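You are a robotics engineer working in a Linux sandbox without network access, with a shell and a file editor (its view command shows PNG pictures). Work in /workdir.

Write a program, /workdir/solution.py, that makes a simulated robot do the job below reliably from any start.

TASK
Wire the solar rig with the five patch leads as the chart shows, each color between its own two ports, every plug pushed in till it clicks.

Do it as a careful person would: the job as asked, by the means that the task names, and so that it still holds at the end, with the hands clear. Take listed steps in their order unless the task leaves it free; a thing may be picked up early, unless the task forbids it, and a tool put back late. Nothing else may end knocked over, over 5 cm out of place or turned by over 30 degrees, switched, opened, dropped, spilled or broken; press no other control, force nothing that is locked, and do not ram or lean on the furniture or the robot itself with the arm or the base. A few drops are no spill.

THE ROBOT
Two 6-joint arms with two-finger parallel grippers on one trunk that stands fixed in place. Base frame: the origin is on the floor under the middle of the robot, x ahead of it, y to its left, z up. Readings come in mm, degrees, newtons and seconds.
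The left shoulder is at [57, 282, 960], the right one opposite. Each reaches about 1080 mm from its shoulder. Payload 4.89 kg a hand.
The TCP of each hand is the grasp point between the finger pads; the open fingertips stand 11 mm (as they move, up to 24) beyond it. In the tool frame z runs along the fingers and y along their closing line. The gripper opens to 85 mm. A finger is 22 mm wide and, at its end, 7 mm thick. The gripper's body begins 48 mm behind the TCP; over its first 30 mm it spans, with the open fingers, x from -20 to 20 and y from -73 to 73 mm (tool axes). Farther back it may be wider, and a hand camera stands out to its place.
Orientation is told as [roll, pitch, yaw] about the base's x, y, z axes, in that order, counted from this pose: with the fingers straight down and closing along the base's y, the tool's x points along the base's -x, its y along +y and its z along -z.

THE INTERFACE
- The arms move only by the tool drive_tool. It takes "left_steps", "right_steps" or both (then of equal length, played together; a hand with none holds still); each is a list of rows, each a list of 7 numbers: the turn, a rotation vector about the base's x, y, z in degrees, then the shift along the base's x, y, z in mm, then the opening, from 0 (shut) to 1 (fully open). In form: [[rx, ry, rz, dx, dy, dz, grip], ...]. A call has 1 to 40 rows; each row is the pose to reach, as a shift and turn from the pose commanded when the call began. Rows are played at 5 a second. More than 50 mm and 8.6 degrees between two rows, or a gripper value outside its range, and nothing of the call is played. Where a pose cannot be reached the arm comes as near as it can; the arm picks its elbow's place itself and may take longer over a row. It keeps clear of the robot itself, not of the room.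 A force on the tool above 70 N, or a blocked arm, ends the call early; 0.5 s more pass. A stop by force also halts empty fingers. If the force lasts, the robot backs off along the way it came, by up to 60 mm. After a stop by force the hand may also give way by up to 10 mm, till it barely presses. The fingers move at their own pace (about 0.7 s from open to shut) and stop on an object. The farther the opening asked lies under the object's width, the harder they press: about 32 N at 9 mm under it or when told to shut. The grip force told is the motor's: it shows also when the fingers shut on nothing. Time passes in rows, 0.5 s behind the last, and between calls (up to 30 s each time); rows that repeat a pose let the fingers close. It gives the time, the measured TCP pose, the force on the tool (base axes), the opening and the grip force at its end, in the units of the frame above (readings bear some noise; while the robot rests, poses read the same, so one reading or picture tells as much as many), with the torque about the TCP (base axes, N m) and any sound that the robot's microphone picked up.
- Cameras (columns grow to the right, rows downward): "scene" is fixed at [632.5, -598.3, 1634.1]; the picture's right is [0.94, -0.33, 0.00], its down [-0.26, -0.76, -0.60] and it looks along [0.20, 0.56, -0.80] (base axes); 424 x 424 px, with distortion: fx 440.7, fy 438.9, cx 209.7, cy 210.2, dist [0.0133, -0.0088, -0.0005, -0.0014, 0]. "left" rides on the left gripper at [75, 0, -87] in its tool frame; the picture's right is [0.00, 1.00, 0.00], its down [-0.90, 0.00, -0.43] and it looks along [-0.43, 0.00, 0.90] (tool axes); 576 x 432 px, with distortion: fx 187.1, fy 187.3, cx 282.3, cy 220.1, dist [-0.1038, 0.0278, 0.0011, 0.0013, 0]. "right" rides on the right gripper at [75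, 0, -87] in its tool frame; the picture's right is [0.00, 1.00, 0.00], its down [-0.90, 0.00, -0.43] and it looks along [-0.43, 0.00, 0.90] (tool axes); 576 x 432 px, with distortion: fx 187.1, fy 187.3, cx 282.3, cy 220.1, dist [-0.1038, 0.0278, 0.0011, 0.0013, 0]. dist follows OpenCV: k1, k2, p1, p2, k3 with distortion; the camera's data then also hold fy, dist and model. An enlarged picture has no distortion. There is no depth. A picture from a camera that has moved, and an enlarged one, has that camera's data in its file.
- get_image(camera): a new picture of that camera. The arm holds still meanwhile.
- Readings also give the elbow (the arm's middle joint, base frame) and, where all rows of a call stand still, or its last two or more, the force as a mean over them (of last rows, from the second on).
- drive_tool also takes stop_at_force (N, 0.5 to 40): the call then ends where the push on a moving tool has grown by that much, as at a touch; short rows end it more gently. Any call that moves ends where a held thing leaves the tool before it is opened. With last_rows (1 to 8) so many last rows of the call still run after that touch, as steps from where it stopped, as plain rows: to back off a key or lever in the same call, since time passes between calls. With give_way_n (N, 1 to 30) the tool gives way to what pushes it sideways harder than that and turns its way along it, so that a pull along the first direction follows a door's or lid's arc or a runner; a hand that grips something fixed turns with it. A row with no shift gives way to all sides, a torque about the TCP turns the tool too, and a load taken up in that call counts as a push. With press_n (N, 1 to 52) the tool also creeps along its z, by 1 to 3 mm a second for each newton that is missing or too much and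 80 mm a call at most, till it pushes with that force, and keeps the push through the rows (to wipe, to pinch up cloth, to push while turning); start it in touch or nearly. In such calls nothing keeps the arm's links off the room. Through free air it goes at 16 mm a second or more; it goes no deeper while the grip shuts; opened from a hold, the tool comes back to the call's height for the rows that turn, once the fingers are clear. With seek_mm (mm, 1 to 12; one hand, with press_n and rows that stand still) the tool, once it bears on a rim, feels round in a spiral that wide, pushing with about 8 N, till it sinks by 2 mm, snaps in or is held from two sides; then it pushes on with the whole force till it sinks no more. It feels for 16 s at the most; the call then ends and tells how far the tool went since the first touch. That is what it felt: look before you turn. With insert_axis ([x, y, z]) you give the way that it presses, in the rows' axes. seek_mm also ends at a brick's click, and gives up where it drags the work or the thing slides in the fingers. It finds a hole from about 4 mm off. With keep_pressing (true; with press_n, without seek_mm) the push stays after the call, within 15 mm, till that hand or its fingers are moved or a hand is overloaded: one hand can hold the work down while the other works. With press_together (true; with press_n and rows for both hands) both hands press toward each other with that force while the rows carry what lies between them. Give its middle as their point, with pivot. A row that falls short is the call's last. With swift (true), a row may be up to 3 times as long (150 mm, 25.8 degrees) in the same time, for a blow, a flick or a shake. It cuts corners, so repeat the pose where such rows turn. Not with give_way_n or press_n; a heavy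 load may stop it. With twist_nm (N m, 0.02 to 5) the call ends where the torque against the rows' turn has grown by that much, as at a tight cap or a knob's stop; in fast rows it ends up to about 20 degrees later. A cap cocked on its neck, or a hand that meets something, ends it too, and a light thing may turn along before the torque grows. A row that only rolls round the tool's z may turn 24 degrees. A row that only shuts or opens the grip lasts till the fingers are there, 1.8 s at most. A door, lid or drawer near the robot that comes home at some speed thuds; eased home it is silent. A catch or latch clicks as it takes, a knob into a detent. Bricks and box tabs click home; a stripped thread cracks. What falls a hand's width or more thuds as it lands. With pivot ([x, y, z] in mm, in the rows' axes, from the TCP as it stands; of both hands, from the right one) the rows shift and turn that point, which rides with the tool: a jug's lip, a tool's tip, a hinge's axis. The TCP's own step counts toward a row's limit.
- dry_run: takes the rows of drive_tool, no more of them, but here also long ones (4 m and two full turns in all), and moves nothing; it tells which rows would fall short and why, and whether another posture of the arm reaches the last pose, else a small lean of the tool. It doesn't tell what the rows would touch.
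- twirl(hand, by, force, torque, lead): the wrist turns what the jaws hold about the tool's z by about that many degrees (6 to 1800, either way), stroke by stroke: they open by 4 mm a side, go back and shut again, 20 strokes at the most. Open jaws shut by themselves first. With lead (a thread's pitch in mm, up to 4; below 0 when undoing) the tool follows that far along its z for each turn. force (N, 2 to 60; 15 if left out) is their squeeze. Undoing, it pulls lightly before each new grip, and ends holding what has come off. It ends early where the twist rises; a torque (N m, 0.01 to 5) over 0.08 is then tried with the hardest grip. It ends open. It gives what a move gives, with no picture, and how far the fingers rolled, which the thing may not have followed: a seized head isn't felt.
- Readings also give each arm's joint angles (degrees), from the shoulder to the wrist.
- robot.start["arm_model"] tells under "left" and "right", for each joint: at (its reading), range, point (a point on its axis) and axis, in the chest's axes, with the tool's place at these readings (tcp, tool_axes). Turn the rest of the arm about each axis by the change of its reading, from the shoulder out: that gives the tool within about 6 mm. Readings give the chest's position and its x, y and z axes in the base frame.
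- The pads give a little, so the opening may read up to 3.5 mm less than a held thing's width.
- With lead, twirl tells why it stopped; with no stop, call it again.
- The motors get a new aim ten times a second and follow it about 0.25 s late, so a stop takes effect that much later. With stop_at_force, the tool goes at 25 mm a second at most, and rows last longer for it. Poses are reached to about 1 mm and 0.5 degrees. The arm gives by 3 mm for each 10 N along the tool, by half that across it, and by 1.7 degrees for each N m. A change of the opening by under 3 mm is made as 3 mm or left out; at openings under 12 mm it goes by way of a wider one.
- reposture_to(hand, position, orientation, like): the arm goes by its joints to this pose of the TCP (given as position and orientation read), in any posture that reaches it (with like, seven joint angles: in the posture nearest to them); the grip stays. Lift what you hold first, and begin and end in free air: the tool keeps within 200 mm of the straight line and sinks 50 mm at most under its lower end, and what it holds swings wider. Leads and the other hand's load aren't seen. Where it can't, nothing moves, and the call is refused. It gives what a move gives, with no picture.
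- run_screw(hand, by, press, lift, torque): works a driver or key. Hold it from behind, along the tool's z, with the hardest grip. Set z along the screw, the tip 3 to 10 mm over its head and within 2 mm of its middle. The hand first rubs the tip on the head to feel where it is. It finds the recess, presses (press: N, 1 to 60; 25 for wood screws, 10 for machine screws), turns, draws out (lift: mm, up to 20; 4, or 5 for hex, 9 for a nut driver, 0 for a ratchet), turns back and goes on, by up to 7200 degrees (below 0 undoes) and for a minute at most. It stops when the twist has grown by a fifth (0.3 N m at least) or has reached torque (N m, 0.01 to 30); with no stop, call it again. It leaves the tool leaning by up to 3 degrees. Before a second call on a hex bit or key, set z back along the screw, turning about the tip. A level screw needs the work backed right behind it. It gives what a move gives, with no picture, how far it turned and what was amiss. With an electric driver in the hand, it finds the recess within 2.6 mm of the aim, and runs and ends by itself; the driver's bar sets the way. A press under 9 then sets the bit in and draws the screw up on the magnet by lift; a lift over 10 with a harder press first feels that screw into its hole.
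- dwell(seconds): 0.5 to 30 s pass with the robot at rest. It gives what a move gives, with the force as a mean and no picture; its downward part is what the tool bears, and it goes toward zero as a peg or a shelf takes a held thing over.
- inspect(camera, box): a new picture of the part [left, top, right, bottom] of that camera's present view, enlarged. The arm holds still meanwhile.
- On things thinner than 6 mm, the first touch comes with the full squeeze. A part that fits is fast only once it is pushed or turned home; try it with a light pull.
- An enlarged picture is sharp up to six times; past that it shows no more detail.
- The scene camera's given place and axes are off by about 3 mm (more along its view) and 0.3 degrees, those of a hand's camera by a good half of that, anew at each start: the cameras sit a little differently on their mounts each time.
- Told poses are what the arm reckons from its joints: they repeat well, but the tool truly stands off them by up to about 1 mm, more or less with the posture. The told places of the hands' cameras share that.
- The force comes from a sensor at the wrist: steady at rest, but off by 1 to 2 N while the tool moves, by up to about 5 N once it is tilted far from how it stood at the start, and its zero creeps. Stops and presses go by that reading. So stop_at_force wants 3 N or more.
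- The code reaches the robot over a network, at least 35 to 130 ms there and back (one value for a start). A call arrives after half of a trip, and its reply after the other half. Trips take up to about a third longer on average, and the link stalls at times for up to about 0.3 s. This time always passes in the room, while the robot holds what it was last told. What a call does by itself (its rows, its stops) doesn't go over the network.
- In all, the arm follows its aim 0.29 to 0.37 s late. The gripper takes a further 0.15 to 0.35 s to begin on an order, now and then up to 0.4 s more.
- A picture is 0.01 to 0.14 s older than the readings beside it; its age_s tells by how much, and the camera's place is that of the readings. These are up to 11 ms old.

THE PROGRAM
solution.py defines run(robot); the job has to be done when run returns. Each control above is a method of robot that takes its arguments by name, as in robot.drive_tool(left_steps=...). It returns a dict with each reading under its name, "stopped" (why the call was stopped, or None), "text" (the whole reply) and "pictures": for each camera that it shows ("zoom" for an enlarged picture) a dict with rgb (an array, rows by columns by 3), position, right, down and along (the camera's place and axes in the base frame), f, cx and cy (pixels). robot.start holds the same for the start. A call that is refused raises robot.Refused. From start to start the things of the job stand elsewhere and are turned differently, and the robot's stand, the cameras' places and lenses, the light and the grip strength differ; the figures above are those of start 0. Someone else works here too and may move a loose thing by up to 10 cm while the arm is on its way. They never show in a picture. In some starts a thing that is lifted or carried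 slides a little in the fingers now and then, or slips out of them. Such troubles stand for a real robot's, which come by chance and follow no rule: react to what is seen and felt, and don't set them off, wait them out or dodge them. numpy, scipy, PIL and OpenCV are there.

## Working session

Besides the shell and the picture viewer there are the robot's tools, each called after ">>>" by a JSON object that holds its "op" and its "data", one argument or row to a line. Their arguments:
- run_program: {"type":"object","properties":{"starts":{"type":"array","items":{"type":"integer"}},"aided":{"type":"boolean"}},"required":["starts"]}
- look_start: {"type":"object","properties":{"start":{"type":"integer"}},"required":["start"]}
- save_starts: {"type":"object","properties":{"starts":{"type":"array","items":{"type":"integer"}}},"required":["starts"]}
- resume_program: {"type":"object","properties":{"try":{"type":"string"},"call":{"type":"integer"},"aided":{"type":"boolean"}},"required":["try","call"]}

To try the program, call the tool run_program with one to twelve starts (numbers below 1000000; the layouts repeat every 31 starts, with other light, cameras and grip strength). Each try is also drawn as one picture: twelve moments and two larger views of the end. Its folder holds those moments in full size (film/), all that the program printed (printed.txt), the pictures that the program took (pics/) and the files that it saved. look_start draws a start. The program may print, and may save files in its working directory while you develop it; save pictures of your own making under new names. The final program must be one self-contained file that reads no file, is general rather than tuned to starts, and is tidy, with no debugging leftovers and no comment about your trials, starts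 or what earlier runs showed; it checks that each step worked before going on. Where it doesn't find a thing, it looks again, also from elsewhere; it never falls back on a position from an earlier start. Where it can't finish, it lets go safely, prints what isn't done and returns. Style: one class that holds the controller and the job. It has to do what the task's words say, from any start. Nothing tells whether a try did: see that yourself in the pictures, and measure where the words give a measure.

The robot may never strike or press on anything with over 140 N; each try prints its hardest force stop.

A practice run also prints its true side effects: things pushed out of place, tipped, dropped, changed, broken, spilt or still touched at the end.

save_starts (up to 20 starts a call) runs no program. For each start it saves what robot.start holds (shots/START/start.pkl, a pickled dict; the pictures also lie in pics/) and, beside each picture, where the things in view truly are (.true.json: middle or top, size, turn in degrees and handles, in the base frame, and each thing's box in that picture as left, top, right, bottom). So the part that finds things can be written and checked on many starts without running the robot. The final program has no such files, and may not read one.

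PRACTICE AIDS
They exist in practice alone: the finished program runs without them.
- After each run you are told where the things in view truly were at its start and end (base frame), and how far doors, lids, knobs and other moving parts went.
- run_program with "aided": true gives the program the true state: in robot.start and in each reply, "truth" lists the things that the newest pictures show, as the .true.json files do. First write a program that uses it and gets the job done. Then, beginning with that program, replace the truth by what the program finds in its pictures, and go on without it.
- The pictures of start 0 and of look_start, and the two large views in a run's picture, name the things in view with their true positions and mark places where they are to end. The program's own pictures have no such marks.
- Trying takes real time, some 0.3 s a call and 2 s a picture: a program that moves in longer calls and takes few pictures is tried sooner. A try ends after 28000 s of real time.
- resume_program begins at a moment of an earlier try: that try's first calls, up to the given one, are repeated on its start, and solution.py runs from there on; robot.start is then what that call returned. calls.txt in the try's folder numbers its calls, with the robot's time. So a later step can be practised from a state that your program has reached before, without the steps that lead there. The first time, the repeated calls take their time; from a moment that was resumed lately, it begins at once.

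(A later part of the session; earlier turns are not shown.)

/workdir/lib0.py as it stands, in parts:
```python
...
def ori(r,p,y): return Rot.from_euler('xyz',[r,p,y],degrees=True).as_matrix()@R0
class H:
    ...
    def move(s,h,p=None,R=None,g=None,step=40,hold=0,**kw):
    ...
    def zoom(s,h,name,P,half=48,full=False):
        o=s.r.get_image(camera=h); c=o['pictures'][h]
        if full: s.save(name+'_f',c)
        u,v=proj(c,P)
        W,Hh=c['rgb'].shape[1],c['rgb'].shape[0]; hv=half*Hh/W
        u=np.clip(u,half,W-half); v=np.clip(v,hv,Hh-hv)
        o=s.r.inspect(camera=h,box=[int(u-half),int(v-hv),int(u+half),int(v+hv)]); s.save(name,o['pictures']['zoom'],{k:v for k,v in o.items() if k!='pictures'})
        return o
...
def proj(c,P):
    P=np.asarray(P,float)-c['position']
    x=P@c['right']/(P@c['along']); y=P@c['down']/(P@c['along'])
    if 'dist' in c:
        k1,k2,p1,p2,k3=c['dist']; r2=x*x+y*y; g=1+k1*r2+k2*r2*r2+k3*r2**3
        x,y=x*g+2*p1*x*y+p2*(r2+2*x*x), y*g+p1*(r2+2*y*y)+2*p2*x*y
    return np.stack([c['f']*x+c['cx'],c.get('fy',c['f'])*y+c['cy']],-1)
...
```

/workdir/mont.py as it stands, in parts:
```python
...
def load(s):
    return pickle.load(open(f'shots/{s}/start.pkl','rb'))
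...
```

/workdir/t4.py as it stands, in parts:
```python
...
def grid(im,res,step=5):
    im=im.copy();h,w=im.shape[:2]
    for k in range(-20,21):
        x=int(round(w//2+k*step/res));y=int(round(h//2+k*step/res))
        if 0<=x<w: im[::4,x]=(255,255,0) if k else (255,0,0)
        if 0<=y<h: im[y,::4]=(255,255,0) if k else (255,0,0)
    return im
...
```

View /workdir/v/a.png

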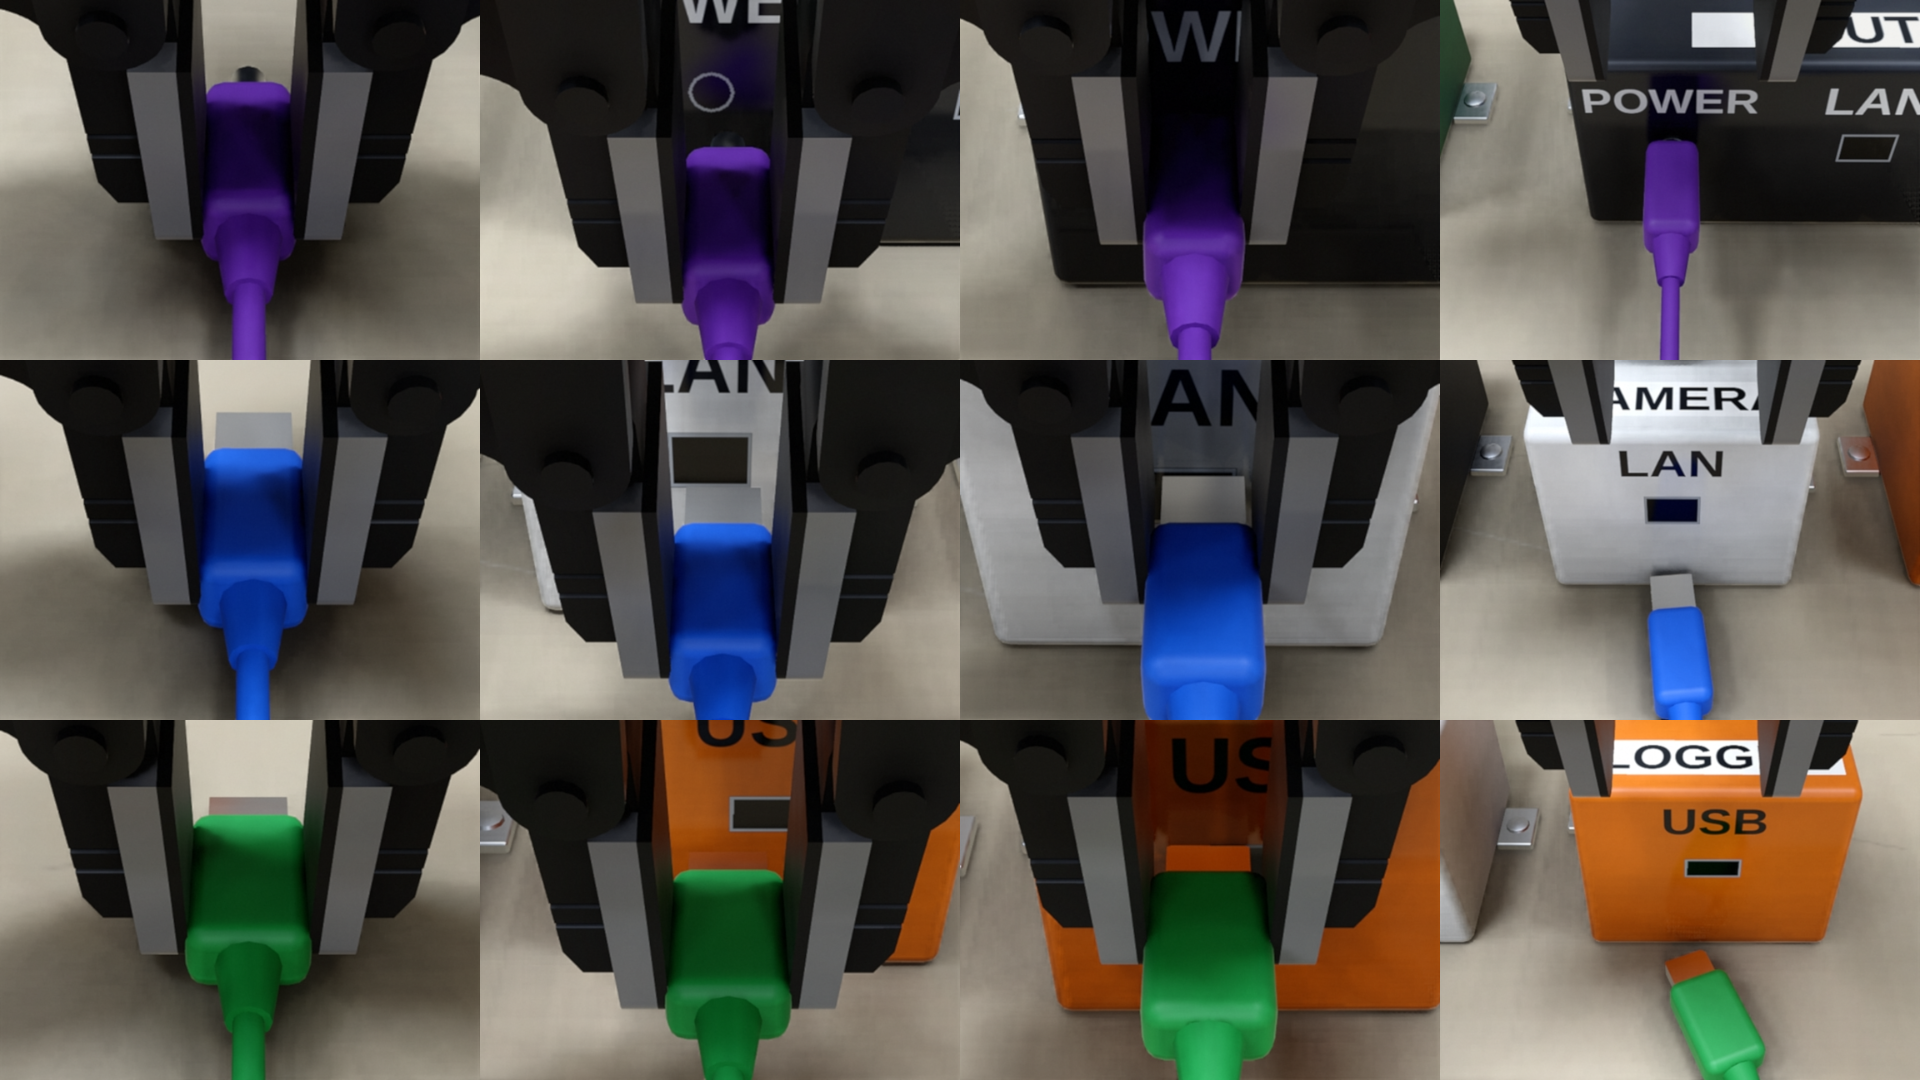

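```bash
cd /workdir && cat > lib1.py <<'EOF'
from scipy.optimize import least_squares
from scipy.ndimage import map_coordinates, gaussian_filter, gaussian_filter1d
Z=np.array([0,0,1.])
KIND={'jack':dict(w=13,h=13,tip=10,hole=(6.7,6.7)),'lan':dict(w=15,h=13,tip=13,hole=(12.9,9.2)),'usb':dict(w=17,h=11,tip=9,hole=(13.2,5.7))}
def rect(c,O,ex,ey,w,h,res):
    xs=np.arange(-w,w+1e-6,res);ys=np.arange(-h,h+1e-6,res)
    X,Y=np.meshgrid(xs,ys)
    uv=proj(c,O+X[...,None]*ex+Y[...,None]*ey).astype(np.float32)
    return cv2.remap(c['rgb'],uv[...,0],uv[...,1],cv2.INTER_CUBIC)
def find_port(c,P,V,kind,search=8):
    res=.1; a,b=np.array(KIND[kind]['hole'])/2
    xs=np.arange(-round((a+1)/res),round((a+1)/res)+1)*res; ys=np.arange(-round((b+1)/res),round((b+1)/res)+1)*res
    X,Y=np.meshgrid(xs,ys)
    d=np.hypot(X,Y)-a if kind=='jack' else np.maximum(abs(X)-a,abs(Y)-b)
    T=gaussian_filter(((d>0)&(d<.7)).astype(np.float32),1.5)
    M=(d<.55).astype(np.float32)
    im=rect(c,P,V,Z,xs[-1]+search,ys[-1]+search,res).astype(np.float32).min(2)
    S=np.nan_to_num(cv2.matchTemplate(im,T,cv2.TM_CCOEFF_NORMED,mask=M),nan=0,posinf=0,neginf=0)
    j,i=np.unravel_index(S.argmax(),S.shape)
    return P+V*(i*res-search)+Z*(j*res-search),float(S.max())
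def unit(v): return v/np.linalg.norm(v,axis=-1,keepdims=True)
HUE={'yellow':(.5,.5,-1),'red':(1,-.5,-.5),'purple':(.3,-1,.7),'blue':(-1,0,1),'green':(-.7,1,-.3)}
def sphere_pts(n=14):
    th,ph=np.meshgrid(np.linspace(0,np.pi/2,n),np.linspace(0,np.pi/2,n))
    return np.stack([np.cos(th)*np.cos(ph),np.cos(th)*np.sin(ph),np.sin(th)],-1).reshape(-1,3)
def body_pts(kind,r=3.):
    k=KIND[kind]; a=np.array([14,k['w']/2,k['h']/2])-r
    s=sphere_pts(7)*r+a
    return np.concatenate([s*[i,j,l] for i in(-1,1) for j in(-1,1) for l in(-1,1)])
def boot_pts(r0=4.6,r1=2.9):
    t=np.linspace(0,2*np.pi,40,endpoint=False)
    return np.concatenate([np.stack([np.full(40,x),r*np.cos(t),r*np.sin(t)],-1) for x,r in((-14,r0),(-24,r1))])
def outline(c,pts,p,R):
    uv=proj(c,p+pts@R.T).astype(np.float32)
    return cv2.convexHull(uv)[:,0]
EOF
cat > t5.py <<'EOF'
from lib0 import *
exec(open('lib1.py').read())
a=np.radians(11.8);U=np.array([np.cos(a),np.sin(a),0]);V=np.array([-np.sin(a),np.cos(a),0])
r='runs/004_start0/'
for i,(v,k) in enumerate(zip([-476,-386,-291,-241,-191,-91,-41,9,104],'usb lan usb lan jack jack jack jack jack'.split())):
    c=pickle.load(open(r+f'p{i}.pkl','rb'))
    P,s=find_port(c,873.7*U+v*V+778*Z,V,k,14)
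    print(k,round(P@V,2),round(P[2],2),round(s,2))
r='runs/006_start0/'
for i,(v,k) in enumerate([(-191,'jack'),(-386,'lan'),(-481,'usb')]):
    c=pickle.load(open(r+f'l{i}.pkl','rb'))
    P,s=find_port(c,873.7*U+v*V+778*Z,V,k,8)
    print(k,round(P@V,2),round(P[2],2),round(s,2), np.array(c['extra']['right_position'])@V,c['position']@V)
EOF
python3 t5.py
```

```text
usb -490.0 776.9 0.98
lan -385.3 777.1 0.99
usb -290.4 777.4 0.98
lan -240.4 777.3 0.99
jack -190.2 777.4 0.95
jack -90.5 777.8 0.92
jack -40.5 777.7 0.93
jack 9.6 777.9 0.93
jack 104.6 778.2 0.92Traceback (most recent call last):
  File "/workdir/t5.py", line 13, in <module>
    print(k,round(P@V,2),round(P[2],2),round(s,2), np.array(c['extra']['right_position'])@V,c['position']@V)
                                                            ~~~~~~~~~~^^^^^^^^^^^^^^^^^^
KeyError: 'right_position'
```

```bash
cd /workdir && cat >> lib1.py <<'EOF'
def contour(c,pts,p,R,gap):
    """evenly spaced points of the silhouette: model points, pixels, outward normals, hull"""
    uv=proj(c,p+pts@R.T)
    idx=cv2.convexHull(uv.astype(np.float32),returnPoints=False)[:,0]
    idx=np.append(idx,idx[0]); H=uv[idx]
    seg=np.diff(H,axis=0); s=np.r_[0,np.cumsum(np.linalg.norm(seg,axis=1))]
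    t=np.arange(0,s[-1],gap); k=np.clip(np.searchsorted(s,t,side='right')-1,0,len(seg)-1)
    f=((t-s[k])/(s[k+1]-s[k]))[:,None]
    X=pts[idx[k]]*(1-f)+pts[idx[k+1]]*f
    q=proj(c,p+X@R.T)
    n=unit(seg[k][:,::-1]*[1,-1]); n*=np.sign(((q-H.mean(0))*n).sum(1))[:,None]
    return X,q,n,H.astype(np.float32)
def outside(H,q,m):
    return np.array([cv2.pointPolygonTest(H,(float(a),float(b)),True)<-m for a,b in q])
def hue_sat(rgb):
    hsv=cv2.cvtColor(np.float32(rgb)/255,cv2.COLOR_RGB2HSV)
    return hsv
HUES={'yellow':(47,16),'red':(357,16),'purple':(268,22),'blue':(221,20),'green':(136,32)}
def member(rgb,colour):
    rgb=np.float32(rgb)
    hsv=cv2.cvtColor(rgb/255,cv2.COLOR_RGB2HSV)
    h0,dh=HUES[colour]
    d=abs((hsv[...,0]-h0+180)%360-180)
    hi,lo=rgb.max(-1),rgb.min(-1)
    sat=(hi-lo)/(hi+12)
    return np.clip((sat-.25)/.25,0,1)*np.clip((dh*1.3-d)/(dh*.6),0,1)
def edges(c,m,q,n,reach,px):
    t=np.arange(-reach-px,reach+px+.01,.5)
    P=q[:,None]+t[None,:,None]*n[:,None]
    prof=map_coordinates(m,[P[...,1],P[...,0]],order=1,mode='constant',cval=np.nan)
    k=int(2*px)
    cs=np.concatenate([np.zeros((len(q),1)),np.cumsum(prof,1)],1)
    step=np.nan_to_num((2*cs[:,k:-k]-cs[:,:-2*k]-cs[:,2*k:])/k)
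    ts=t[k:len(t)-k+1]-.25
    sc=step*(1-.3*(ts/reach)**2)
    j=sc.argmax(1); d=ts[j]; ok=step[np.arange(len(q)),j]>.5
    t=np.arange(-3,3.01,.25)
    P=q[:,None]+(d[:,None]+t)[...,None]*n[:,None]
    col=np.stack([map_coordinates(c['rgb'][...,i].astype(np.float32),[P[...,1],P[...,0]],order=1,mode='nearest') for i in range(3)],-1)
    a,b=col[:,:3].mean(1),col[:,-3:].mean(1)
    w=np.clip(((col-b[:,None])*(a-b)[:,None]).sum(-1)/(((a-b)**2).sum(-1)[:,None]+1e-6),0,1)
    return d+(w.mean(1)-.5)*6.25,ok
def fit_plug(views,colour,kind,p0,R0_,sp,sr,reaches=(3,1.5,.7,.4),r=3.,boot=(4.6,2.9),draw=None):
    B=body_pts(kind,r); C=boot_pts(*boot)
    ms=[member(cv2.GaussianBlur(c['rgb'],(0,0),.7),colour) for c in views]
    x=np.zeros(6); sig=np.r_[sp,np.radians(sr)]
    pose=lambda x:(p0+R0_@x[:3],R0_@Rot.from_rotvec(x[3:]).as_matrix())
    for reach in reaches:
        p,R=pose(x); obs=[];tot=0
        for c,m in zip(views,ms):
            sc=c['f']/((p-c['position'])@c['along'])
            Xb,qb,nb,Hb=contour(c,B,p,R,.6*sc); Xc,qc,nc,Hc=contour(c,C,p,R,.6*sc)
            kb=outside(Hc,qb,.5*sc); kc=outside(Hb,qc,.5*sc)&(Xc[:,0]>-23.5)
            X,q,n=np.r_[Xb[kb],Xc[kc]],np.r_[qb[kb],qc[kc]],np.r_[nb[kb],nc[kc]]
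            d,ok=edges(c,m,q,n,max(reach*sc,2),max(.5*sc,2)); tot+=len(X)
            obs.append((c,X[ok],(q+d[:,None]*n)[ok],n[ok],sc))
        def res(x):
            p,R=pose(x)
            return np.concatenate([((proj(c,p+X@R.T)-q)*n).sum(1)/sc for c,X,q,n,sc in obs])
        s=reach/4
        def cost(x):
            e=res(x)
            return np.r_[np.sign(e)*np.sqrt(np.log1p((e/s)**2))*s/.3,x/sig]
        x=least_squares(cost,x,x_scale=sig).x
    e=res(x)
    if draw is not None:
        for c,X,q,n,sc in obs:
            im=cv2.resize(c['rgb'],None,fx=2,fy=2,interpolation=cv2.INTER_CUBIC); p,R=pose(x)
            for a in q: cv2.circle(im,tuple(np.round((a*2+.5)).astype(int)),1,(255,255,0),-1)
            for a in proj(c,p+X@R.T): cv2.circle(im,tuple(np.round((a*2+.5)).astype(int)),1,(255,255,255),-1)
            draw.append(im)
    return *pose(x),float((abs(e)<.25).sum()/tot),e
EOF
cat > t6.py <<'EOF'
from lib0 import *
exec(open('lib1.py').read())
np.set_printoptions(precision=2,suppress=True)
rz=lambda a:Rot.from_euler('z',a,degrees=True).as_matrix()
eul=lambda R:Rot.from_matrix(R).as_euler('xyz',degrees=True)
r='runs/005_start0/'
S=[([835,-25,746.5],12,'purple','jack'),([818.5,-196.3,746.5],12,'blue','lan'),([880.5,-380,745.5],18,'green','usb')]
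for rr,boot in [(2.5,(4.6,2.9)),(3,(4.6,2.9)),(3.5,(4.6,2.9)),(3,(4.6,2.7)),(3,(4.8,2.9)),(3,(4.4,2.9)),(3,(4.6,3.1))]:
  print(rr,boot)
  for i,(P,yaw,col,k) in enumerate(S):
    cs=[pickle.load(open(r+f'{n}{i}.pkl','rb')) for n in 'qso']
    p,R,q,e=fit_plug(cs,col,k,np.array(P,float),rz(yaw),[5,5,5],[10,10,10],r=rr,boot=boot)
    print('  ',p,eul(R),round(q,2),round(np.median(e),3),round(np.mean(np.minimum(abs(e),.3)),4))
dr=[]
for i,(P,yaw,col,k) in enumerate(S):
    for rn,n in [(5,'q'),(5,'s'),(5,'o'),(5,'c'),(6,'o'),(6,'c')]:
        c=pickle.load(open(f'runs/00{rn}_start0/{n}{i}.pkl','rb'))
        p,R,q,e=fit_plug([c],col,k,np.array(P,float),rz(yaw),[5,5,5],[1,10,10],draw=dr if rn==6 else None)
        print(rn,n,p,eul(R),round(q,2),round(np.median(e),3),round(np.mean(np.minimum(abs(e),.3)),4))
cv2.imwrite('v/a.png',np.hstack([d[:,400:750] for d in dr])[::-1,::-1,::-1])
EOF
python3 t6.py
```

```text
2.5 (4.6, 2.9)
   [835.58 -26.72 748.08] [ 3.61  0.66 12.  ] 0.8 0.025 0.1075
   [ 818.55 -197.7   747.7 ] [ 4.29  0.54 12.91] 0.79 0.037 0.1234
   [ 880.41 -381.48  746.83] [ 2.72  1.19 18.07] 0.7 0.034 0.1406
3 (4.6, 2.9)
   [835.68 -26.86 748.47] [-0.42 -0.17 11.58] 0.81 -0.019 0.096
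   [ 818.47 -197.91  748.21] [-0.99 -0.44 12.35] 0.89 0.008 0.076
   [ 880.11 -381.68  747.36] [ 0.21  0.11 17.83] 0.88 0.036 0.0764
3.5 (4.6, 2.9)
   [835.75 -26.94 748.9 ] [-2.31 -0.14 11.39] 0.76 -0.046 0.1277
   [ 818.44 -197.98  748.52] [-2.5  -1.71 12.2 ] 0.81 -0.048 0.1074
   [ 880.09 -381.7   747.56] [ 0.15 -1.15 17.7 ] 0.89 -0.022 0.0873
3 (4.6, 2.7)
   [835.66 -26.87 748.48] [-0.31  0.34 11.69] 0.82 -0.024 0.1057
   [ 818.44 -197.92  748.23] [-0.98 -0.5  12.27] 0.86 0.0 0.0807
   [ 880.09 -381.69  747.4 ] [ 0.03  0.19 17.85] 0.87 0.026 0.0823
3 (4.8, 2.9)
   [835.72 -26.85 748.47] [-0.39 -0.14 11.56] 0.8 -0.016 0.1009
   [ 818.52 -197.9   748.2 ] [-0.91 -0.16 12.37] 0.85 0.016 0.0829
   [ 880.15 -381.66  747.35] [ 0.41  0.41 17.83] 0.87 0.044 0.0856
3 (4.4, 2.9)
   [835.67 -26.87 748.49] [-0.42  0.25 11.7 ] 0.8 -0.021 0.1007
   [ 818.45 -197.92  748.23] [-1.04 -0.44 12.32] 0.89 0.002 0.0773
   [ 880.09 -381.7   747.4 ] [-0.07  0.16 17.87] 0.88 0.025 0.0764
3 (4.6, 3.1)
   [835.73 -26.85 748.46] [-0.36 -0.15 11.56] 0.81 -0.014 0.0973
   [ 818.53 -197.89  748.2 ] [-0.87 -0.09 12.34] 0.85 0.015 0.0807
   [ 880.15 -381.66  747.36] [ 0.39  0.48 17.82] 0.85 0.047 0.0847
5 q [835.35 -26.96 749.55] [ 0.16  0.79 11.6 ] 1.0 -0.012 0.0417
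5 s [836.94 -26.52 748.35] [-0.25 -0.55 11.16] 1.0 -0.009 0.0386
5 o [834.58 -26.99 749.59] [-0.13  2.71 11.55] 1.0 -0.011 0.0392
5 c [836.68 -25.89 745.77] [ 0.04 -8.83 12.3 ] 0.58 -0.007 0.0771
6 o [834.99 -26.69 748.37] [-0.09  0.03 11.52] 1.0 -0.015 0.0628
6 c [837.83 -25.88 745.62] [-0.33 -5.57 12.  ] 0.6 0.005 0.1315
5 q [ 818.27 -197.86  748.4 ] [-0.02 -1.71 12.52] 1.0 0.001 0.0268
5 s [ 819.68 -197.53  747.98] [-0.02 -0.17 12.3 ] 1.0 -0.002 0.0228
5 o [ 818.08 -198.03  749.14] [-0.09  2.42 12.45] 1.0 -0.008 0.0322
5 c [ 818.   -198.86  749.34] [-0.02  2.36 10.99] 0.65 -0.017 0.1
6 o [ 818.3  -198.08  748.14] [-0.    0.   12.41] 1.0 0.001 0.0508
6 c [ 819.25 -198.43  747.34] [ 0.05 -1.38 11.5 ] 0.62 -0.005 0.1068
5 q [ 880.32 -381.59  746.56] [-0.06 -0.67 17.79] 1.0 -0.004 0.0417
5 s [ 881.07 -381.02  746.83] [-0.04  0.25 17.95] 0.99 0.001 0.0351
5 o [ 880.25 -381.72  747.31] [ 0.02  0.86 17.64] 1.0 -0.004 0.0472
5 c [ 881.08 -381.02  745.6 ] [ 0.03 -2.72 17.96] 0.65 -0.004 0.1175
6 o [ 879.93 -381.77  747.06] [-0.05  0.09 17.6 ] 1.0 -0.0 0.0396
6 c [ 879.81 -381.93  747.19] [-0.03  0.47 18.05] 0.67 -0.012 0.0756
```

View /workdir/v/a.png

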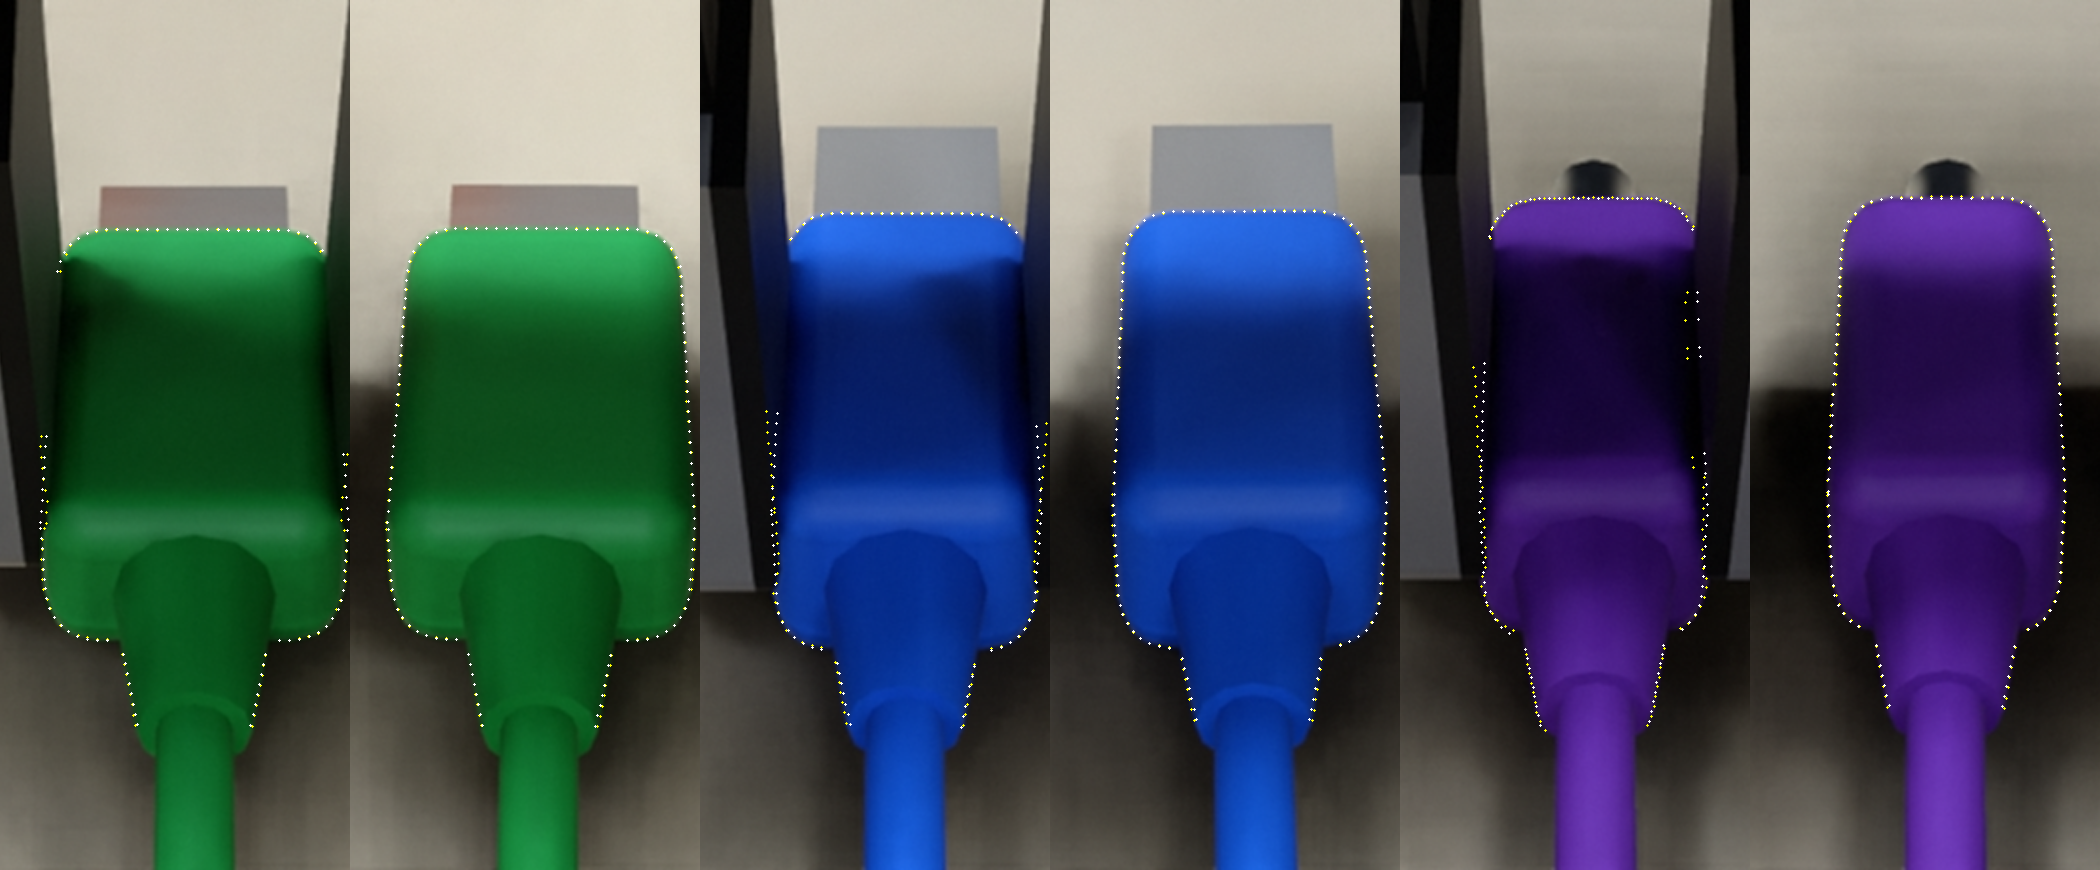

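```bash
cd /workdir && cat lib0.py lib1.py > solution.py; cat >> solution.py <<'EOF'
def extra(o):
    return [l for l in o['text'].split('\n') if not l.startswith(('left','right_','right j','chest','clock'))]
rz=lambda a:Rot.from_euler('z',a,degrees=True).as_matrix()
def run(robot):
    h=H(robot)
    h.move('left',[450,500,1100])
    a=np.radians(11.8);U=np.array([np.cos(a),np.sin(a),0]);V=np.array([-np.sin(a),np.cos(a),0]);Z=np.array([0,0,1.])
    tr=[t for t in robot.start['truth'] if 'patch plug' in t['name']]
    for i,(t,v,off,tip,hh,kind,mode) in enumerate([(tr[5],-190,0,10,6.5,'jack',0),(tr[7],-385,-1.5,13,6.5,'lan',0),(tr[9],-490,.5,9,5.5,'usb',0),(tr[4],-90,0,10,6.5,'jack',1),(tr[8],-290,.5,9,5.5,'usb',2),(tr[6],-240,-1.5,13,6.5,'lan',1)]):
        col=t['name'].split()[0]
        h.move('right',h.p['right']*[1,1,0]+[0,0,900])
        h.move('right',np.array(t['centre'])+[-30,0,150],ori(0,-15,t['yaw']+90),g=0.33)
        o=robot.get_image(camera='right')
        t=min([x for x in o['truth'] if x['name']==t['name']],key=lambda x:np.linalg.norm(np.array(x['centre'])-t['centre']))
        a=np.radians(t['yaw']+90); D=np.array([np.cos(a),np.sin(a),0])
        P=np.array(t['centre'],float)+D*off; P[2]=740+hh
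        R=ori(0,-15,t['yaw']+90)
        G=P-D*1-R[:,2]*20
        h.move('right',G+[0,0,20],R)
        o=h.move('right',G+[0,0,-10],stop_at_force=5,step=5)
        h.move('right',h.p['right']+[0,0,2])
        h.zoom('right',f'o{i}',P,48)
        o=h.move('right',g=0,hold=3)
        h.zoom('right',f'c{i}',P,48)
        inh=R.T@(P+D*14-np.array(o['right_position'])); inh[1]=0
        print('inhand front',inh)
        h.move('right',h.p['right']+[0,0,60])
        R=ori(0,-15,11.8)
        Q=873.7*U+v*V+776*Z
        o=h.move('right',Q-U*(tip+18)-R@inh+Z*25,R)
        o=h.move('right',Q-U*(tip+18)-R@inh,R)
        o=h.zoom('right',f'l{i}',Q-U*25,48,True)
        Pp,s=find_port(o['pictures']['zoom'],Q,V,kind)
        print('port',Pp@V,Pp[2],s)
        Q=Q+V*((Pp-Q)@V+1.4)
        h.move('right',Q-U*(tip+3)-R@inh,R)
        def rep(o,d):
            F=np.array(o['right_wrist_force']); e=np.array(o['right_position'])+R@inh-Q
            print('   d',d,'meas',np.round([e@U+tip,e@V,e[2]],1),'F',np.round([F@U,F@V,F[2]],1),o['right_wrist_torque'],extra(o),[k for k in o if not k.startswith(('left','right','chest','stopped','text','clock','truth','pict'))])
            return F
        if mode==0:
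          for d in np.arange(-1,tip+12,1.5):
            o=h.move('right',Q-U*(tip-d)-R@inh,R,hold=1)
            F=rep(o,d)
            if F@U<-28: break
          h.zoom('right',f'i{i}',Q-U*10,48)
          h.move('right',h.p['right']-U*float(-F@U/3.5))
        else:
          kw=dict(seek_mm=3) if mode==2 else {}
          for k in range(1 if mode==2 else 3):
            o=robot.drive_tool(right_steps=[[0,0,0,0,0,0,0]]*8,press_n=22,insert_axis=list(U),**kw); rep(o,o['clock'])
          h.zoom('right',f'i{i}',Q-U*10,48)
          o=robot.dwell(seconds=0.5); rep(o,0)
          o=robot.drive_tool(right_steps=[[0,0,0,0,0,0,0]]*2); rep(o,0)
          h.p['right']=np.array(o['right_position'])
        o=h.move('right',g=0.33,hold=2); rep(o,0)
        h.move('right',h.p['right']-R[:,2]*50)
        o=h.zoom('right',f'e{i}',Q-U*10,64)
        print([x for x in o['truth'] if x['name']==t['name']])
    h.move('right',h.p['right']*[1,1,0]+[0,0,900])
    h.move('right',[600,-300,1000])
EOF
```

```text
(no output)
```

>>> {"op": "run_program", "data": {
  "starts": [0],
  "aided": true
}}

```text
start 0: the program ran to its end; ended at 204 s after 202 calls; force stops 0; side effects: none; picture: runs/007_start0/film.png
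truly, at the start (base frame, mm): yellow patch lead middle [652.0, 265.0, 743.0]; yellow patch plug middle [703.0, 377.0, 746.0], turned -52.0 degrees; yellow patch plug middle [772.0, 287.0, 746.0], turned -52.0 degrees; red patch lead middle [672.0, 118.0, 744.0]; red patch plug middle [791.0, 150.0, 746.0], turned -105.0 degrees; red patch plug middle [756.0, 14.0, 747.0], turned -118.0 degrees; purple patch lead middle [718.0, 9.0, 743.0]; purple patch plug middle [813.0, 87.0, 746.0], turned -79.0 degrees; purple patch plug middle [835.0, -25.0, 746.0], turned -78.0 degrees; blue patch lead middle [700.0, -164.0, 743.0]; blue patch plug middle [796.0, -85.0, 746.0], turned -78.0 degrees; blue patch plug middle [820.0, -196.0, 746.0], turned -78.0 degrees; green patch lead middle [759.0, -359.0, 743.0]; green patch plug middle [845.0, -272.0, 745.0], turned -72.0 degrees; green patch plug middle [880.0, -380.0, 745.0], turned -72.0 degrees; black jack insert middle [687.0, 515.0, 758.0], turned -78.0 degrees
truly, at the end (base frame, mm): yellow patch lead middle [652.0, 265.0, 743.0]; yellow patch plug middle [703.0, 377.0, 746.0], turned -52.0 degrees; yellow patch plug middle [772.0, 287.0, 746.0], turned -52.0 degrees; red patch lead middle [672.0, 118.0, 743.0]; red patch plug middle [791.0, 150.0, 746.0], turned -105.0 degrees; red patch plug middle [756.0, 15.0, 747.0], turned -118.0 degrees; purple patch lead middle [767.0, 15.0, 758.0]; purple patch plug middle [861.0, 89.0, 776.0], turned -78.0 degrees; purple patch plug middle [881.0, -9.0, 776.0], turned -78.0 degrees; blue patch lead middle [797.0, -160.0, 750.0]; blue patch plug middle [877.0, -55.0, 746.0], turned -66.0 degrees; blue patch plug middle [922.0, -199.0, 776.0], turned -78.0 degrees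; green patch lead middle [822.0, -226.0, 761.0]; green patch plug middle [897.0, -108.0, 777.0], turned -78.0 degrees; green patch plug middle [941.0, -303.0, 776.0], turned -79.0 degrees; brass panel nut middle [570.0, 520.0, 765.0], turned -78.0 degrees
ght [766. -85. 896.] -> [765.8, -85.7, 895.2] [-0.4, -6.9, 10.2] F [-0.2, 0.5, 0.3] w 28.1 stop None []
move right [791.4 -89.  785.8] -> [791.7, -88.9, 786.0] [-0.4, -6.5, 29.4] F [-0.5, 0.5, 0.9] w 28.1 stop None []
move right [791.4 -89.  755.8] -> [791.7, -88.9, 765.2] [-0.4, -6.4, 29.3] F [-0.1, 0.2, 1.3] w 28.1 stop stopped in row 6 (right hand): the force on the tool changed by as much as was asked; the commanded pose now lies on the row's line, as far along as the tool got []
move right [791.7 -88.9 767.2] -> [791.4, -88.9, 767.4] [-0.4, -6.5, 29.2] F [-0.5, 0.3, 0.2] w 28.1 stop None []
move right [791.7 -88.9 767.2] -> [791.5, -89.0, 767.5] [-0.4, -6.5, 29.3] F [-0.5, 0.1, 0.4] w 15.2 stop None []
inhand front [-14.01056741   0.          25.49492001]
move right [791.7 -88.9 827.2] -> [791.1, -89.0, 827.5] [-0.4, -6.4, 29.3] F [-0.4, -0.1, -0.4] w 15.2 stop None []
move right [854.3 -66.7 822. ] -> [854.2, -66.9, 822.1] [0.3, -15.2, 11.7] F [-1.2, -0.3, 0.4] w 15.2 stop None []
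move right [854.3 -66.7 797. ] -> [854.3, -67.0, 797.3] [0.1, -15.3, 11.9] F [-0.6, -0.1, 0.5] w 15.2 stop None []
port -240.1 778.0 0.5582267045974731
move right [868.7 -62.4 797. ] -> [869.0, -62.9, 796.5] [0.0, -15.3, 11.9] F [-1.4, 0.2, 0.1] w 15.2 stop None []
   d 189.1 meas [-1.4  0.4 -1. ] F [-23.7  -0.7   2.4] [-0.14, 0.11, -0.15] [] []
   d 191.4 meas [-1.4  0.4 -1.1] F [-21.4  -1.5   1.7] [-0.14, 0.07, -0.16] [] []
   d 193.7 meas [-1.4  0.4 -1.1] F [-21.4  -1.6   1.5] [-0.14, 0.05, -0.17] [] []
   d 0 meas [-1.4  0.4 -1.2] F [-21.2  -1.8   1.4] [-0.12, 0.08, -0.03] [] []
   d 0 meas [-1.4  0.4 -1.2] F [-21.2  -1.7   1.4] [-0.13, 0.07, -0.07] [] []
move right [870.2 -61.6 795.8] -> [870.1, -61.7, 795.8] [-0.1, -14.5, 11.7] F [-1.3, 0.0, 0.0] w 28.1 stop None []
   d 0 meas [-1.5  0.4 -1.2] F [-1.3  0.3  0. ] [-0.06, -0.15, 0.0] [] []
move right [857.5 -64.2 844.1] -> [862.8, -64.0, 845.4] [0.1, -15.2, 11.7] F [-0.4, -0.1, -0.2] w 28.1 stop None []
[{'name': 'blue patch plug', 'centre': [877.0, -55.0, 746.0], 'size': [15.0, 13.0, 51.0], 'yaw': -66.0, 'tilt': 90, 'foot_top_z': [740.0, 753.0]}, {'name': 'blue patch plug', 'centre': [922.0, -199.0, 776.0], 'size': [15.0, 13.0, 51.0], 'yaw': -78.0, 'tilt': 90, 'foot_top_z': [769.0, 783.0]}]
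move right [857.5 -64.2 900. ] -> [862.8, -63.8, 901.5] [0.1, -15.1, 11.7] F [-0.4, 0.1, -0.2] w 28.1 stop None []
move right [ 600. -300. 1000.] -> [606.5, -299.4, 1000.9] [0.1, -15.1, 11.7] F [-0.9, 0.4, 0.4] w 28.1 stop None []
```

```bash
cd /workdir && grep -E '^   d|inhand|^port' runs/007_start0/printed.txt | cut -c1-420; python3 -c "
import cv2,numpy as np
r='runs/007_start0/'
ims=[cv2.resize(cv2.imread(r+f'e{i}.png')[::-1,::-1],(480,360)) for i in range(6)]
cv2.imwrite('v/a.png',np.vstack([np.hstack(ims[k:k+3]) for k in (0,3)]))
"
```

```text
inhand front [-13.81904173   0.          26.37534942]
port -190.20000000000002 777.9 0.9450216293334961
   d -1.0 meas [-0.7 -0.4  0. ] F [-1.1  0.4  0.2] [-0.08, -0.14, -0.01] [] []
   d 0.5 meas [ 0.5 -0.1 -0.1] F [-1.3  0.4  0.1] [-0.06, -0.16, -0.01] [] []
   d 2.0 meas [1.6 0.1 0. ] F [-2.7  2.3  0.1] [0.01, -0.13, 0.05] [] []
   d 3.5 meas [2.7 0.2 0.1] F [-4.   3.1  0.4] [0.02, -0.1, 0.08] [] []
   d 5.0 meas [3.6 0.3 0.1] F [-5.2  2.9  1. ] [-0.03, -0.05, 0.07] [] []
   d 6.5 meas [ 5.1  0.4 -0.1] F [-7.3  2.3  1.6] [-0.07, 0.01, 0.04] [] []
   d 8.0 meas [5.8 0.3 0. ] F [-9.6  1.9  2. ] [-0.11, 0.06, 0.02] [] []
   d 9.5 meas [6.4 0.5 0.2] F [-12.4   2.7   2.1] [-0.13, 0.04, 0.02] [] []
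   d 11.0 meas [8.3 0.3 0.1] F [-10.9   1.6   1.9] [-0.1, 0.0, 0.02] [] []
   d 12.5 meas [9.4 0.2 0.1] F [-11.    2.3   1.8] [-0.09, 0.02, 0.04] ['heard: snap'] ['heard']
   d 14.0 meas [11.1  0.4  0.1] F [-12.9   1.5   1.4] [-0.05, 0.03, -0.05] [] []
   d 15.5 meas [11.1  0.4  0.2] F [-20.8   1.1   2.5] [-0.1, 0.05, -0.07] [] []
   d 17.0 meas [11.2  0.4  0.2] F [-23.2   1.8   3. ] [-0.11, 0.08, -0.06] [] []
   d 18.5 meas [11.2  0.4  0.3] F [-27.4   0.6   4.2] [-0.12, 0.15, -0.07] [] []
   d 20.0 meas [11.4  0.5  0.3] F [-35.9  -0.4   7. ] [-0.14, 0.27, -0.05] [] []
   d 0 meas [10.2 -0.6 -0.2] F [-0.8  0.5  0.2] [-0.1, -0.1, -0.03] [] []
inhand front [-14.2891829    0.          26.29426813]
port -385.0 777.9 0.9836769104003906
   d -1.0 meas [-1.4 -0.7 -0.1] F [-1.2  0.6  0.1] [-0.07, -0.14, -0.02] [] []
   d 0.5 meas [-0.2  0.1 -0.4] F [-1.3  0.3  0.1] [-0.03, -0.15, -0.02] [] []
   d 2.0 meas [ 2.  -0.1  0. ] F [-2.   0.9  0.3] [-0.06, -0.1, 0.01] [] []
   d 3.5 meas [ 2.2 -0.2  0.1] F [-3.3  1.7  0.5] [-0.05, -0.06, 0.03] [] []
   d 5.0 meas [ 3.7 -0.1  0.5] F [-4.6  1.5  1.2] [-0.07, -0.03, 0.01] [] []
   d 6.5 meas [ 5.4 -0.2  0. ] F [-5.4  2.1  1.4] [-0.09, -0.1, 0.02] [] []
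   d 8.0 meas [ 6.5 -0.   0.2] F [-5.7  2.7  1.5] [-0.11, -0.08, 0.02] [] []
   d 9.5 meas [ 7.7 -0.1  0.3] F [-9.1  1.7  1.8] [-0.07, 0.01, 0.03] [] []
   d 11.0 meas [ 7.8 -0.1  0.4] F [-11.8   1.8   2.3] [-0.09, 0.05, 0.02] [] []
   d 12.5 meas [ 8.9 -0.   0.3] F [-11.5   1.2   2.2] [-0.1, 0.05, 0.01] [] []
   d 14.0 meas [9.1 0.  0.5] F [-18.8   1.7   3.5] [-0.09, 0.16, 0.01] [] []
   d 15.5 meas [12.2  0.2  0.3] F [-13.7   1.4   1.8] [-0.07, 0.12, 0.02] ['heard: snap'] ['heard']
   d 17.0 meas [13.5  0.   0.3] F [-13.2   2.8   2.1] [-0.06, 0.05, 0.0] [] []
   d 18.5 meas [13.6  0.1  0.4] F [-20.4   2.1   3.3] [-0.06, 0.11, -0.08] [] []
   d 20.0 meas [13.6  0.2  0.4] F [-24.7   1.2   4.3] [-0.07, 0.18, -0.13] [] []
   d 21.5 meas [13.7  0.2  0.5] F [-27.6   1.9   4.9] [-0.07, 0.16, -0.11] [] []
   d 23.0 meas [13.9  0.2  0.5] F [-34.8   2.1   6. ] [-0.07, 0.26, -0.08] [] []
   d 0 meas [12.9 -0.5 -0.2] F [-1.   0.5  0.3] [-0.1, -0.11, -0.02] [] []
inhand front [-13.96334177   0.          27.34576307]
port -490.0 777.2 0.9731569290161133
   d -1.0 meas [-1.4  0.6 -0.1] F [-1.   0.1 -0.1] [-0.04, -0.12, -0.01] [] []
   d 0.5 meas [0.6 0.6 0.1] F [-1.9  0.6  0.5] [-0.09, -0.09, -0.01] [] []
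   d 2.0 meas [1.7 0.4 0. ] F [-4.8  0.4  0.7] [-0.13, -0.09, -0.03] [] []
   d 3.5 meas [ 2.4  0.3 -0.1] F [-6.   1.3  0.7] [-0.13, -0.04, 0.0] [] []
   d 5.0 meas [ 2.9  0.2 -0.1] F [-8.5  1.5  1.3] [-0.14, 0.02, 0.0] [] []
   d 6.5 meas [3.8 0.3 0.1] F [-10.3   1.3   1.4] [-0.18, 0.09, -0.02] [] []
   d 8.0 meas [5.1 0.3 0.4] F [-13.2   1.8   1.2] [-0.12, 0.11, 0.02] [] []
   d 9.5 meas [5.2 0.4 0.4] F [-18.4   0.7   1.6] [-0.2, 0.24, -0.03] [] []
   d 11.0 meas [7.5 0.1 0.2] F [-14.5   0.9   0.5] [-0.1, 0.17, 0.01] [] []
   d 12.5 meas [9.4 0.2 0.1] F [-13.7   0.5   1.2] [-0.08, 0.04, -0.01] ['heard: snap'] ['heard']
   d 14.0 meas [9.6 0.3 0.1] F [-17.3   1.7   2.3] [-0.07, 0.05, -0.09] [] []
   d 15.5 meas [9.6 0.3 0.2] F [-21.7   1.2   2.7] [-0.08, 0.08, -0.11] [] []
   d 17.0 meas [9.6 0.3 0.3] F [-29.8   1.4   4. ] [-0.06, 0.15, -0.1] [] []
   d 0 meas [ 9.2  0.3 -0.1] F [-1.2  0.2  0.1] [-0.06, -0.15, -0.01] [] []
inhand front [-13.6173042    0.          26.11423878]
port -90.30000000000001 778.2 0.9216194152832031
   d 127.7 meas [11.4  0.3  0.1] F [-12.3  -0.7   2.4] [-0.1, 0.05, -0.02] ['heard: snap'] ['heard']
   d 130.0 meas [11.5  0.4  0.2] F [-22.1  -2.9   3.7] [-0.15, 0.09, -0.17] [] []
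   d 132.3 meas [11.5  0.4  0.2] F [-21.7  -2.9   3.6] [-0.16, 0.13, -0.16] [] []
   d 0 meas [11.5  0.4  0.2] F [-21.8  -2.7   3.6] [-0.16, 0.1, -0.16] [] []
   d 0 meas [11.5  0.4  0.2] F [-21.9  -2.9   3.7] [-0.15, 0.11, -0.15] [] []
   d 0 meas [11.4  0.4  0.2] F [-1.   0.   0.8] [-0.05, -0.1, 0.01] [] []
inhand front [-8.19098034  0.         25.69553586]
port -290.2 777.5 0.9734486937522888
   d 167.6 meas [9.2 1.3 2.6] F [-2.2 -1.5  0.5] [0.09, -0.12, -0.01] ['the right tool went since the first touch: [5.5, 2.4, 2.7]', 'stopped in row 8 (right hand): it sank and bears again, or is held from two sides; the commanded pose is now the measured one'] ['the right tool went since the first touch']
   d 0 meas [9.2 1.3 2.6] F [-2.3 -0.8 -0.2] [0.18, -0.17, -0.04] [] []
   d 0 meas [9.2 1.3 2.6] F [-2.  -1.2  0. ] [0.07, -0.11, -0.06] [] []
   d 0 meas [9.2 1.3 2.6] F [-0.4  0.2  0.3] [-0.05, -0.04, -0.01] [] []
inhand front [-14.01056741   0.          25.49492001]
port -240.1 778.0 0.5582267045974731
   d 189.1 meas [-1.4  0.4 -1. ] F [-23.7  -0.7   2.4] [-0.14, 0.11, -0.15] [] []
   d 191.4 meas [-1.4  0.4 -1.1] F [-21.4  -1.5   1.7] [-0.14, 0.07, -0.16] [] []
   d 193.7 meas [-1.4  0.4 -1.1] F [-21.4  -1.6   1.5] [-0.14, 0.05, -0.17] [] []
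   d 0 meas [-1.4  0.4 -1.2] F [-21.2  -1.8   1.4] [-0.12, 0.08, -0.03] [] []
   d 0 meas [-1.4  0.4 -1.2] F [-21.2  -1.7   1.4] [-0.13, 0.07, -0.07] [] []
   d 0 meas [-1.5  0.4 -1.2] F [-1.3  0.3  0. ] [-0.06, -0.15, 0.0] [] []
```

View /workdir/v/a.png

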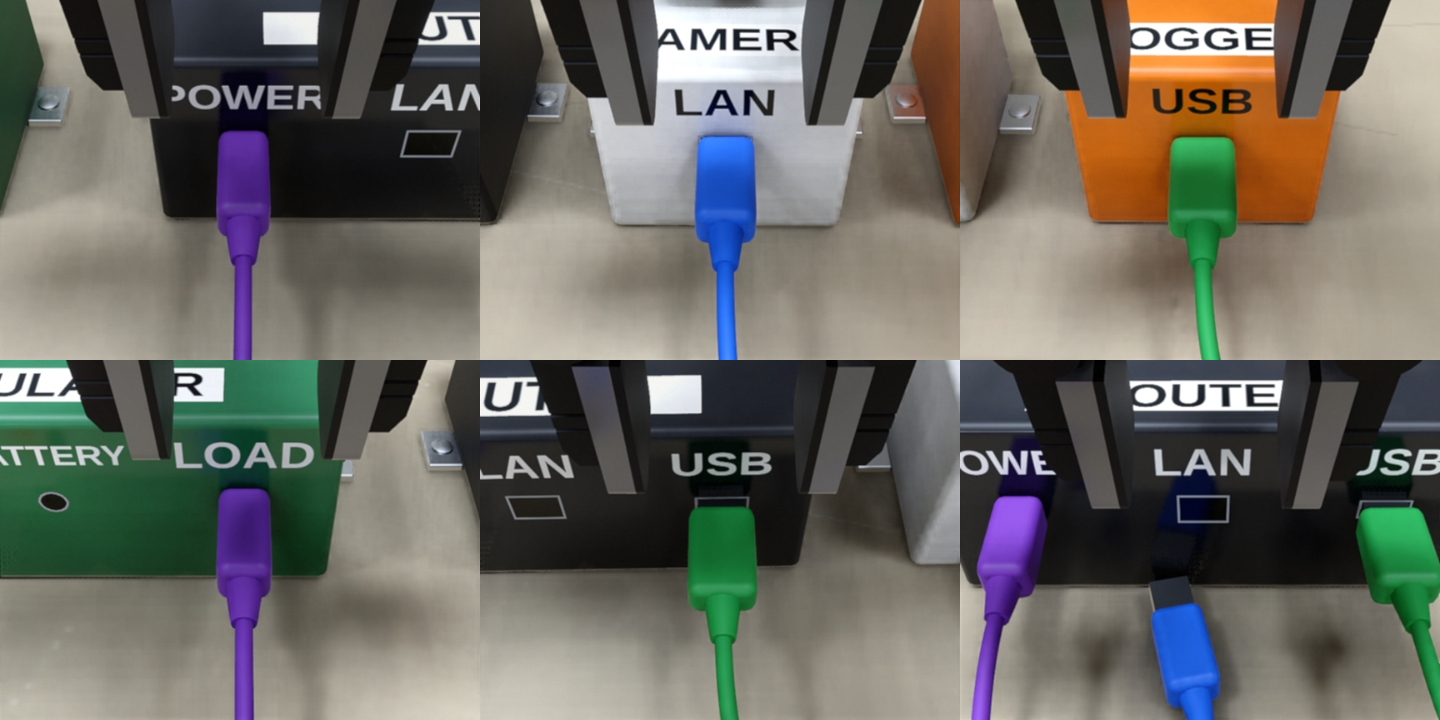

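```bash
cd /workdir && cat > t7.py <<'EOF'
from lib0 import *
exec(open('lib1.py').read())
from t4 import grid
a=np.radians(11.8);U=np.array([np.cos(a),np.sin(a),0]);V=np.array([-np.sin(a),np.cos(a),0])
r='runs/003_start0/'
ims=[]
for i,v in [(3,200),(0,-240)]:
    c=pickle.load(open(r+f'v{i}.pkl','rb'))
    im=rect(c,873.7*U+(v-140.3)*V+(777.8+24)*Z,-V,-Z,200,70,0.25)
    ims.append(grid(im,0.25,20))
cv2.imwrite('v/a.png',np.vstack(ims)[...,::-1])
EOF
python3 t7.py
```

```text
(no output)
```

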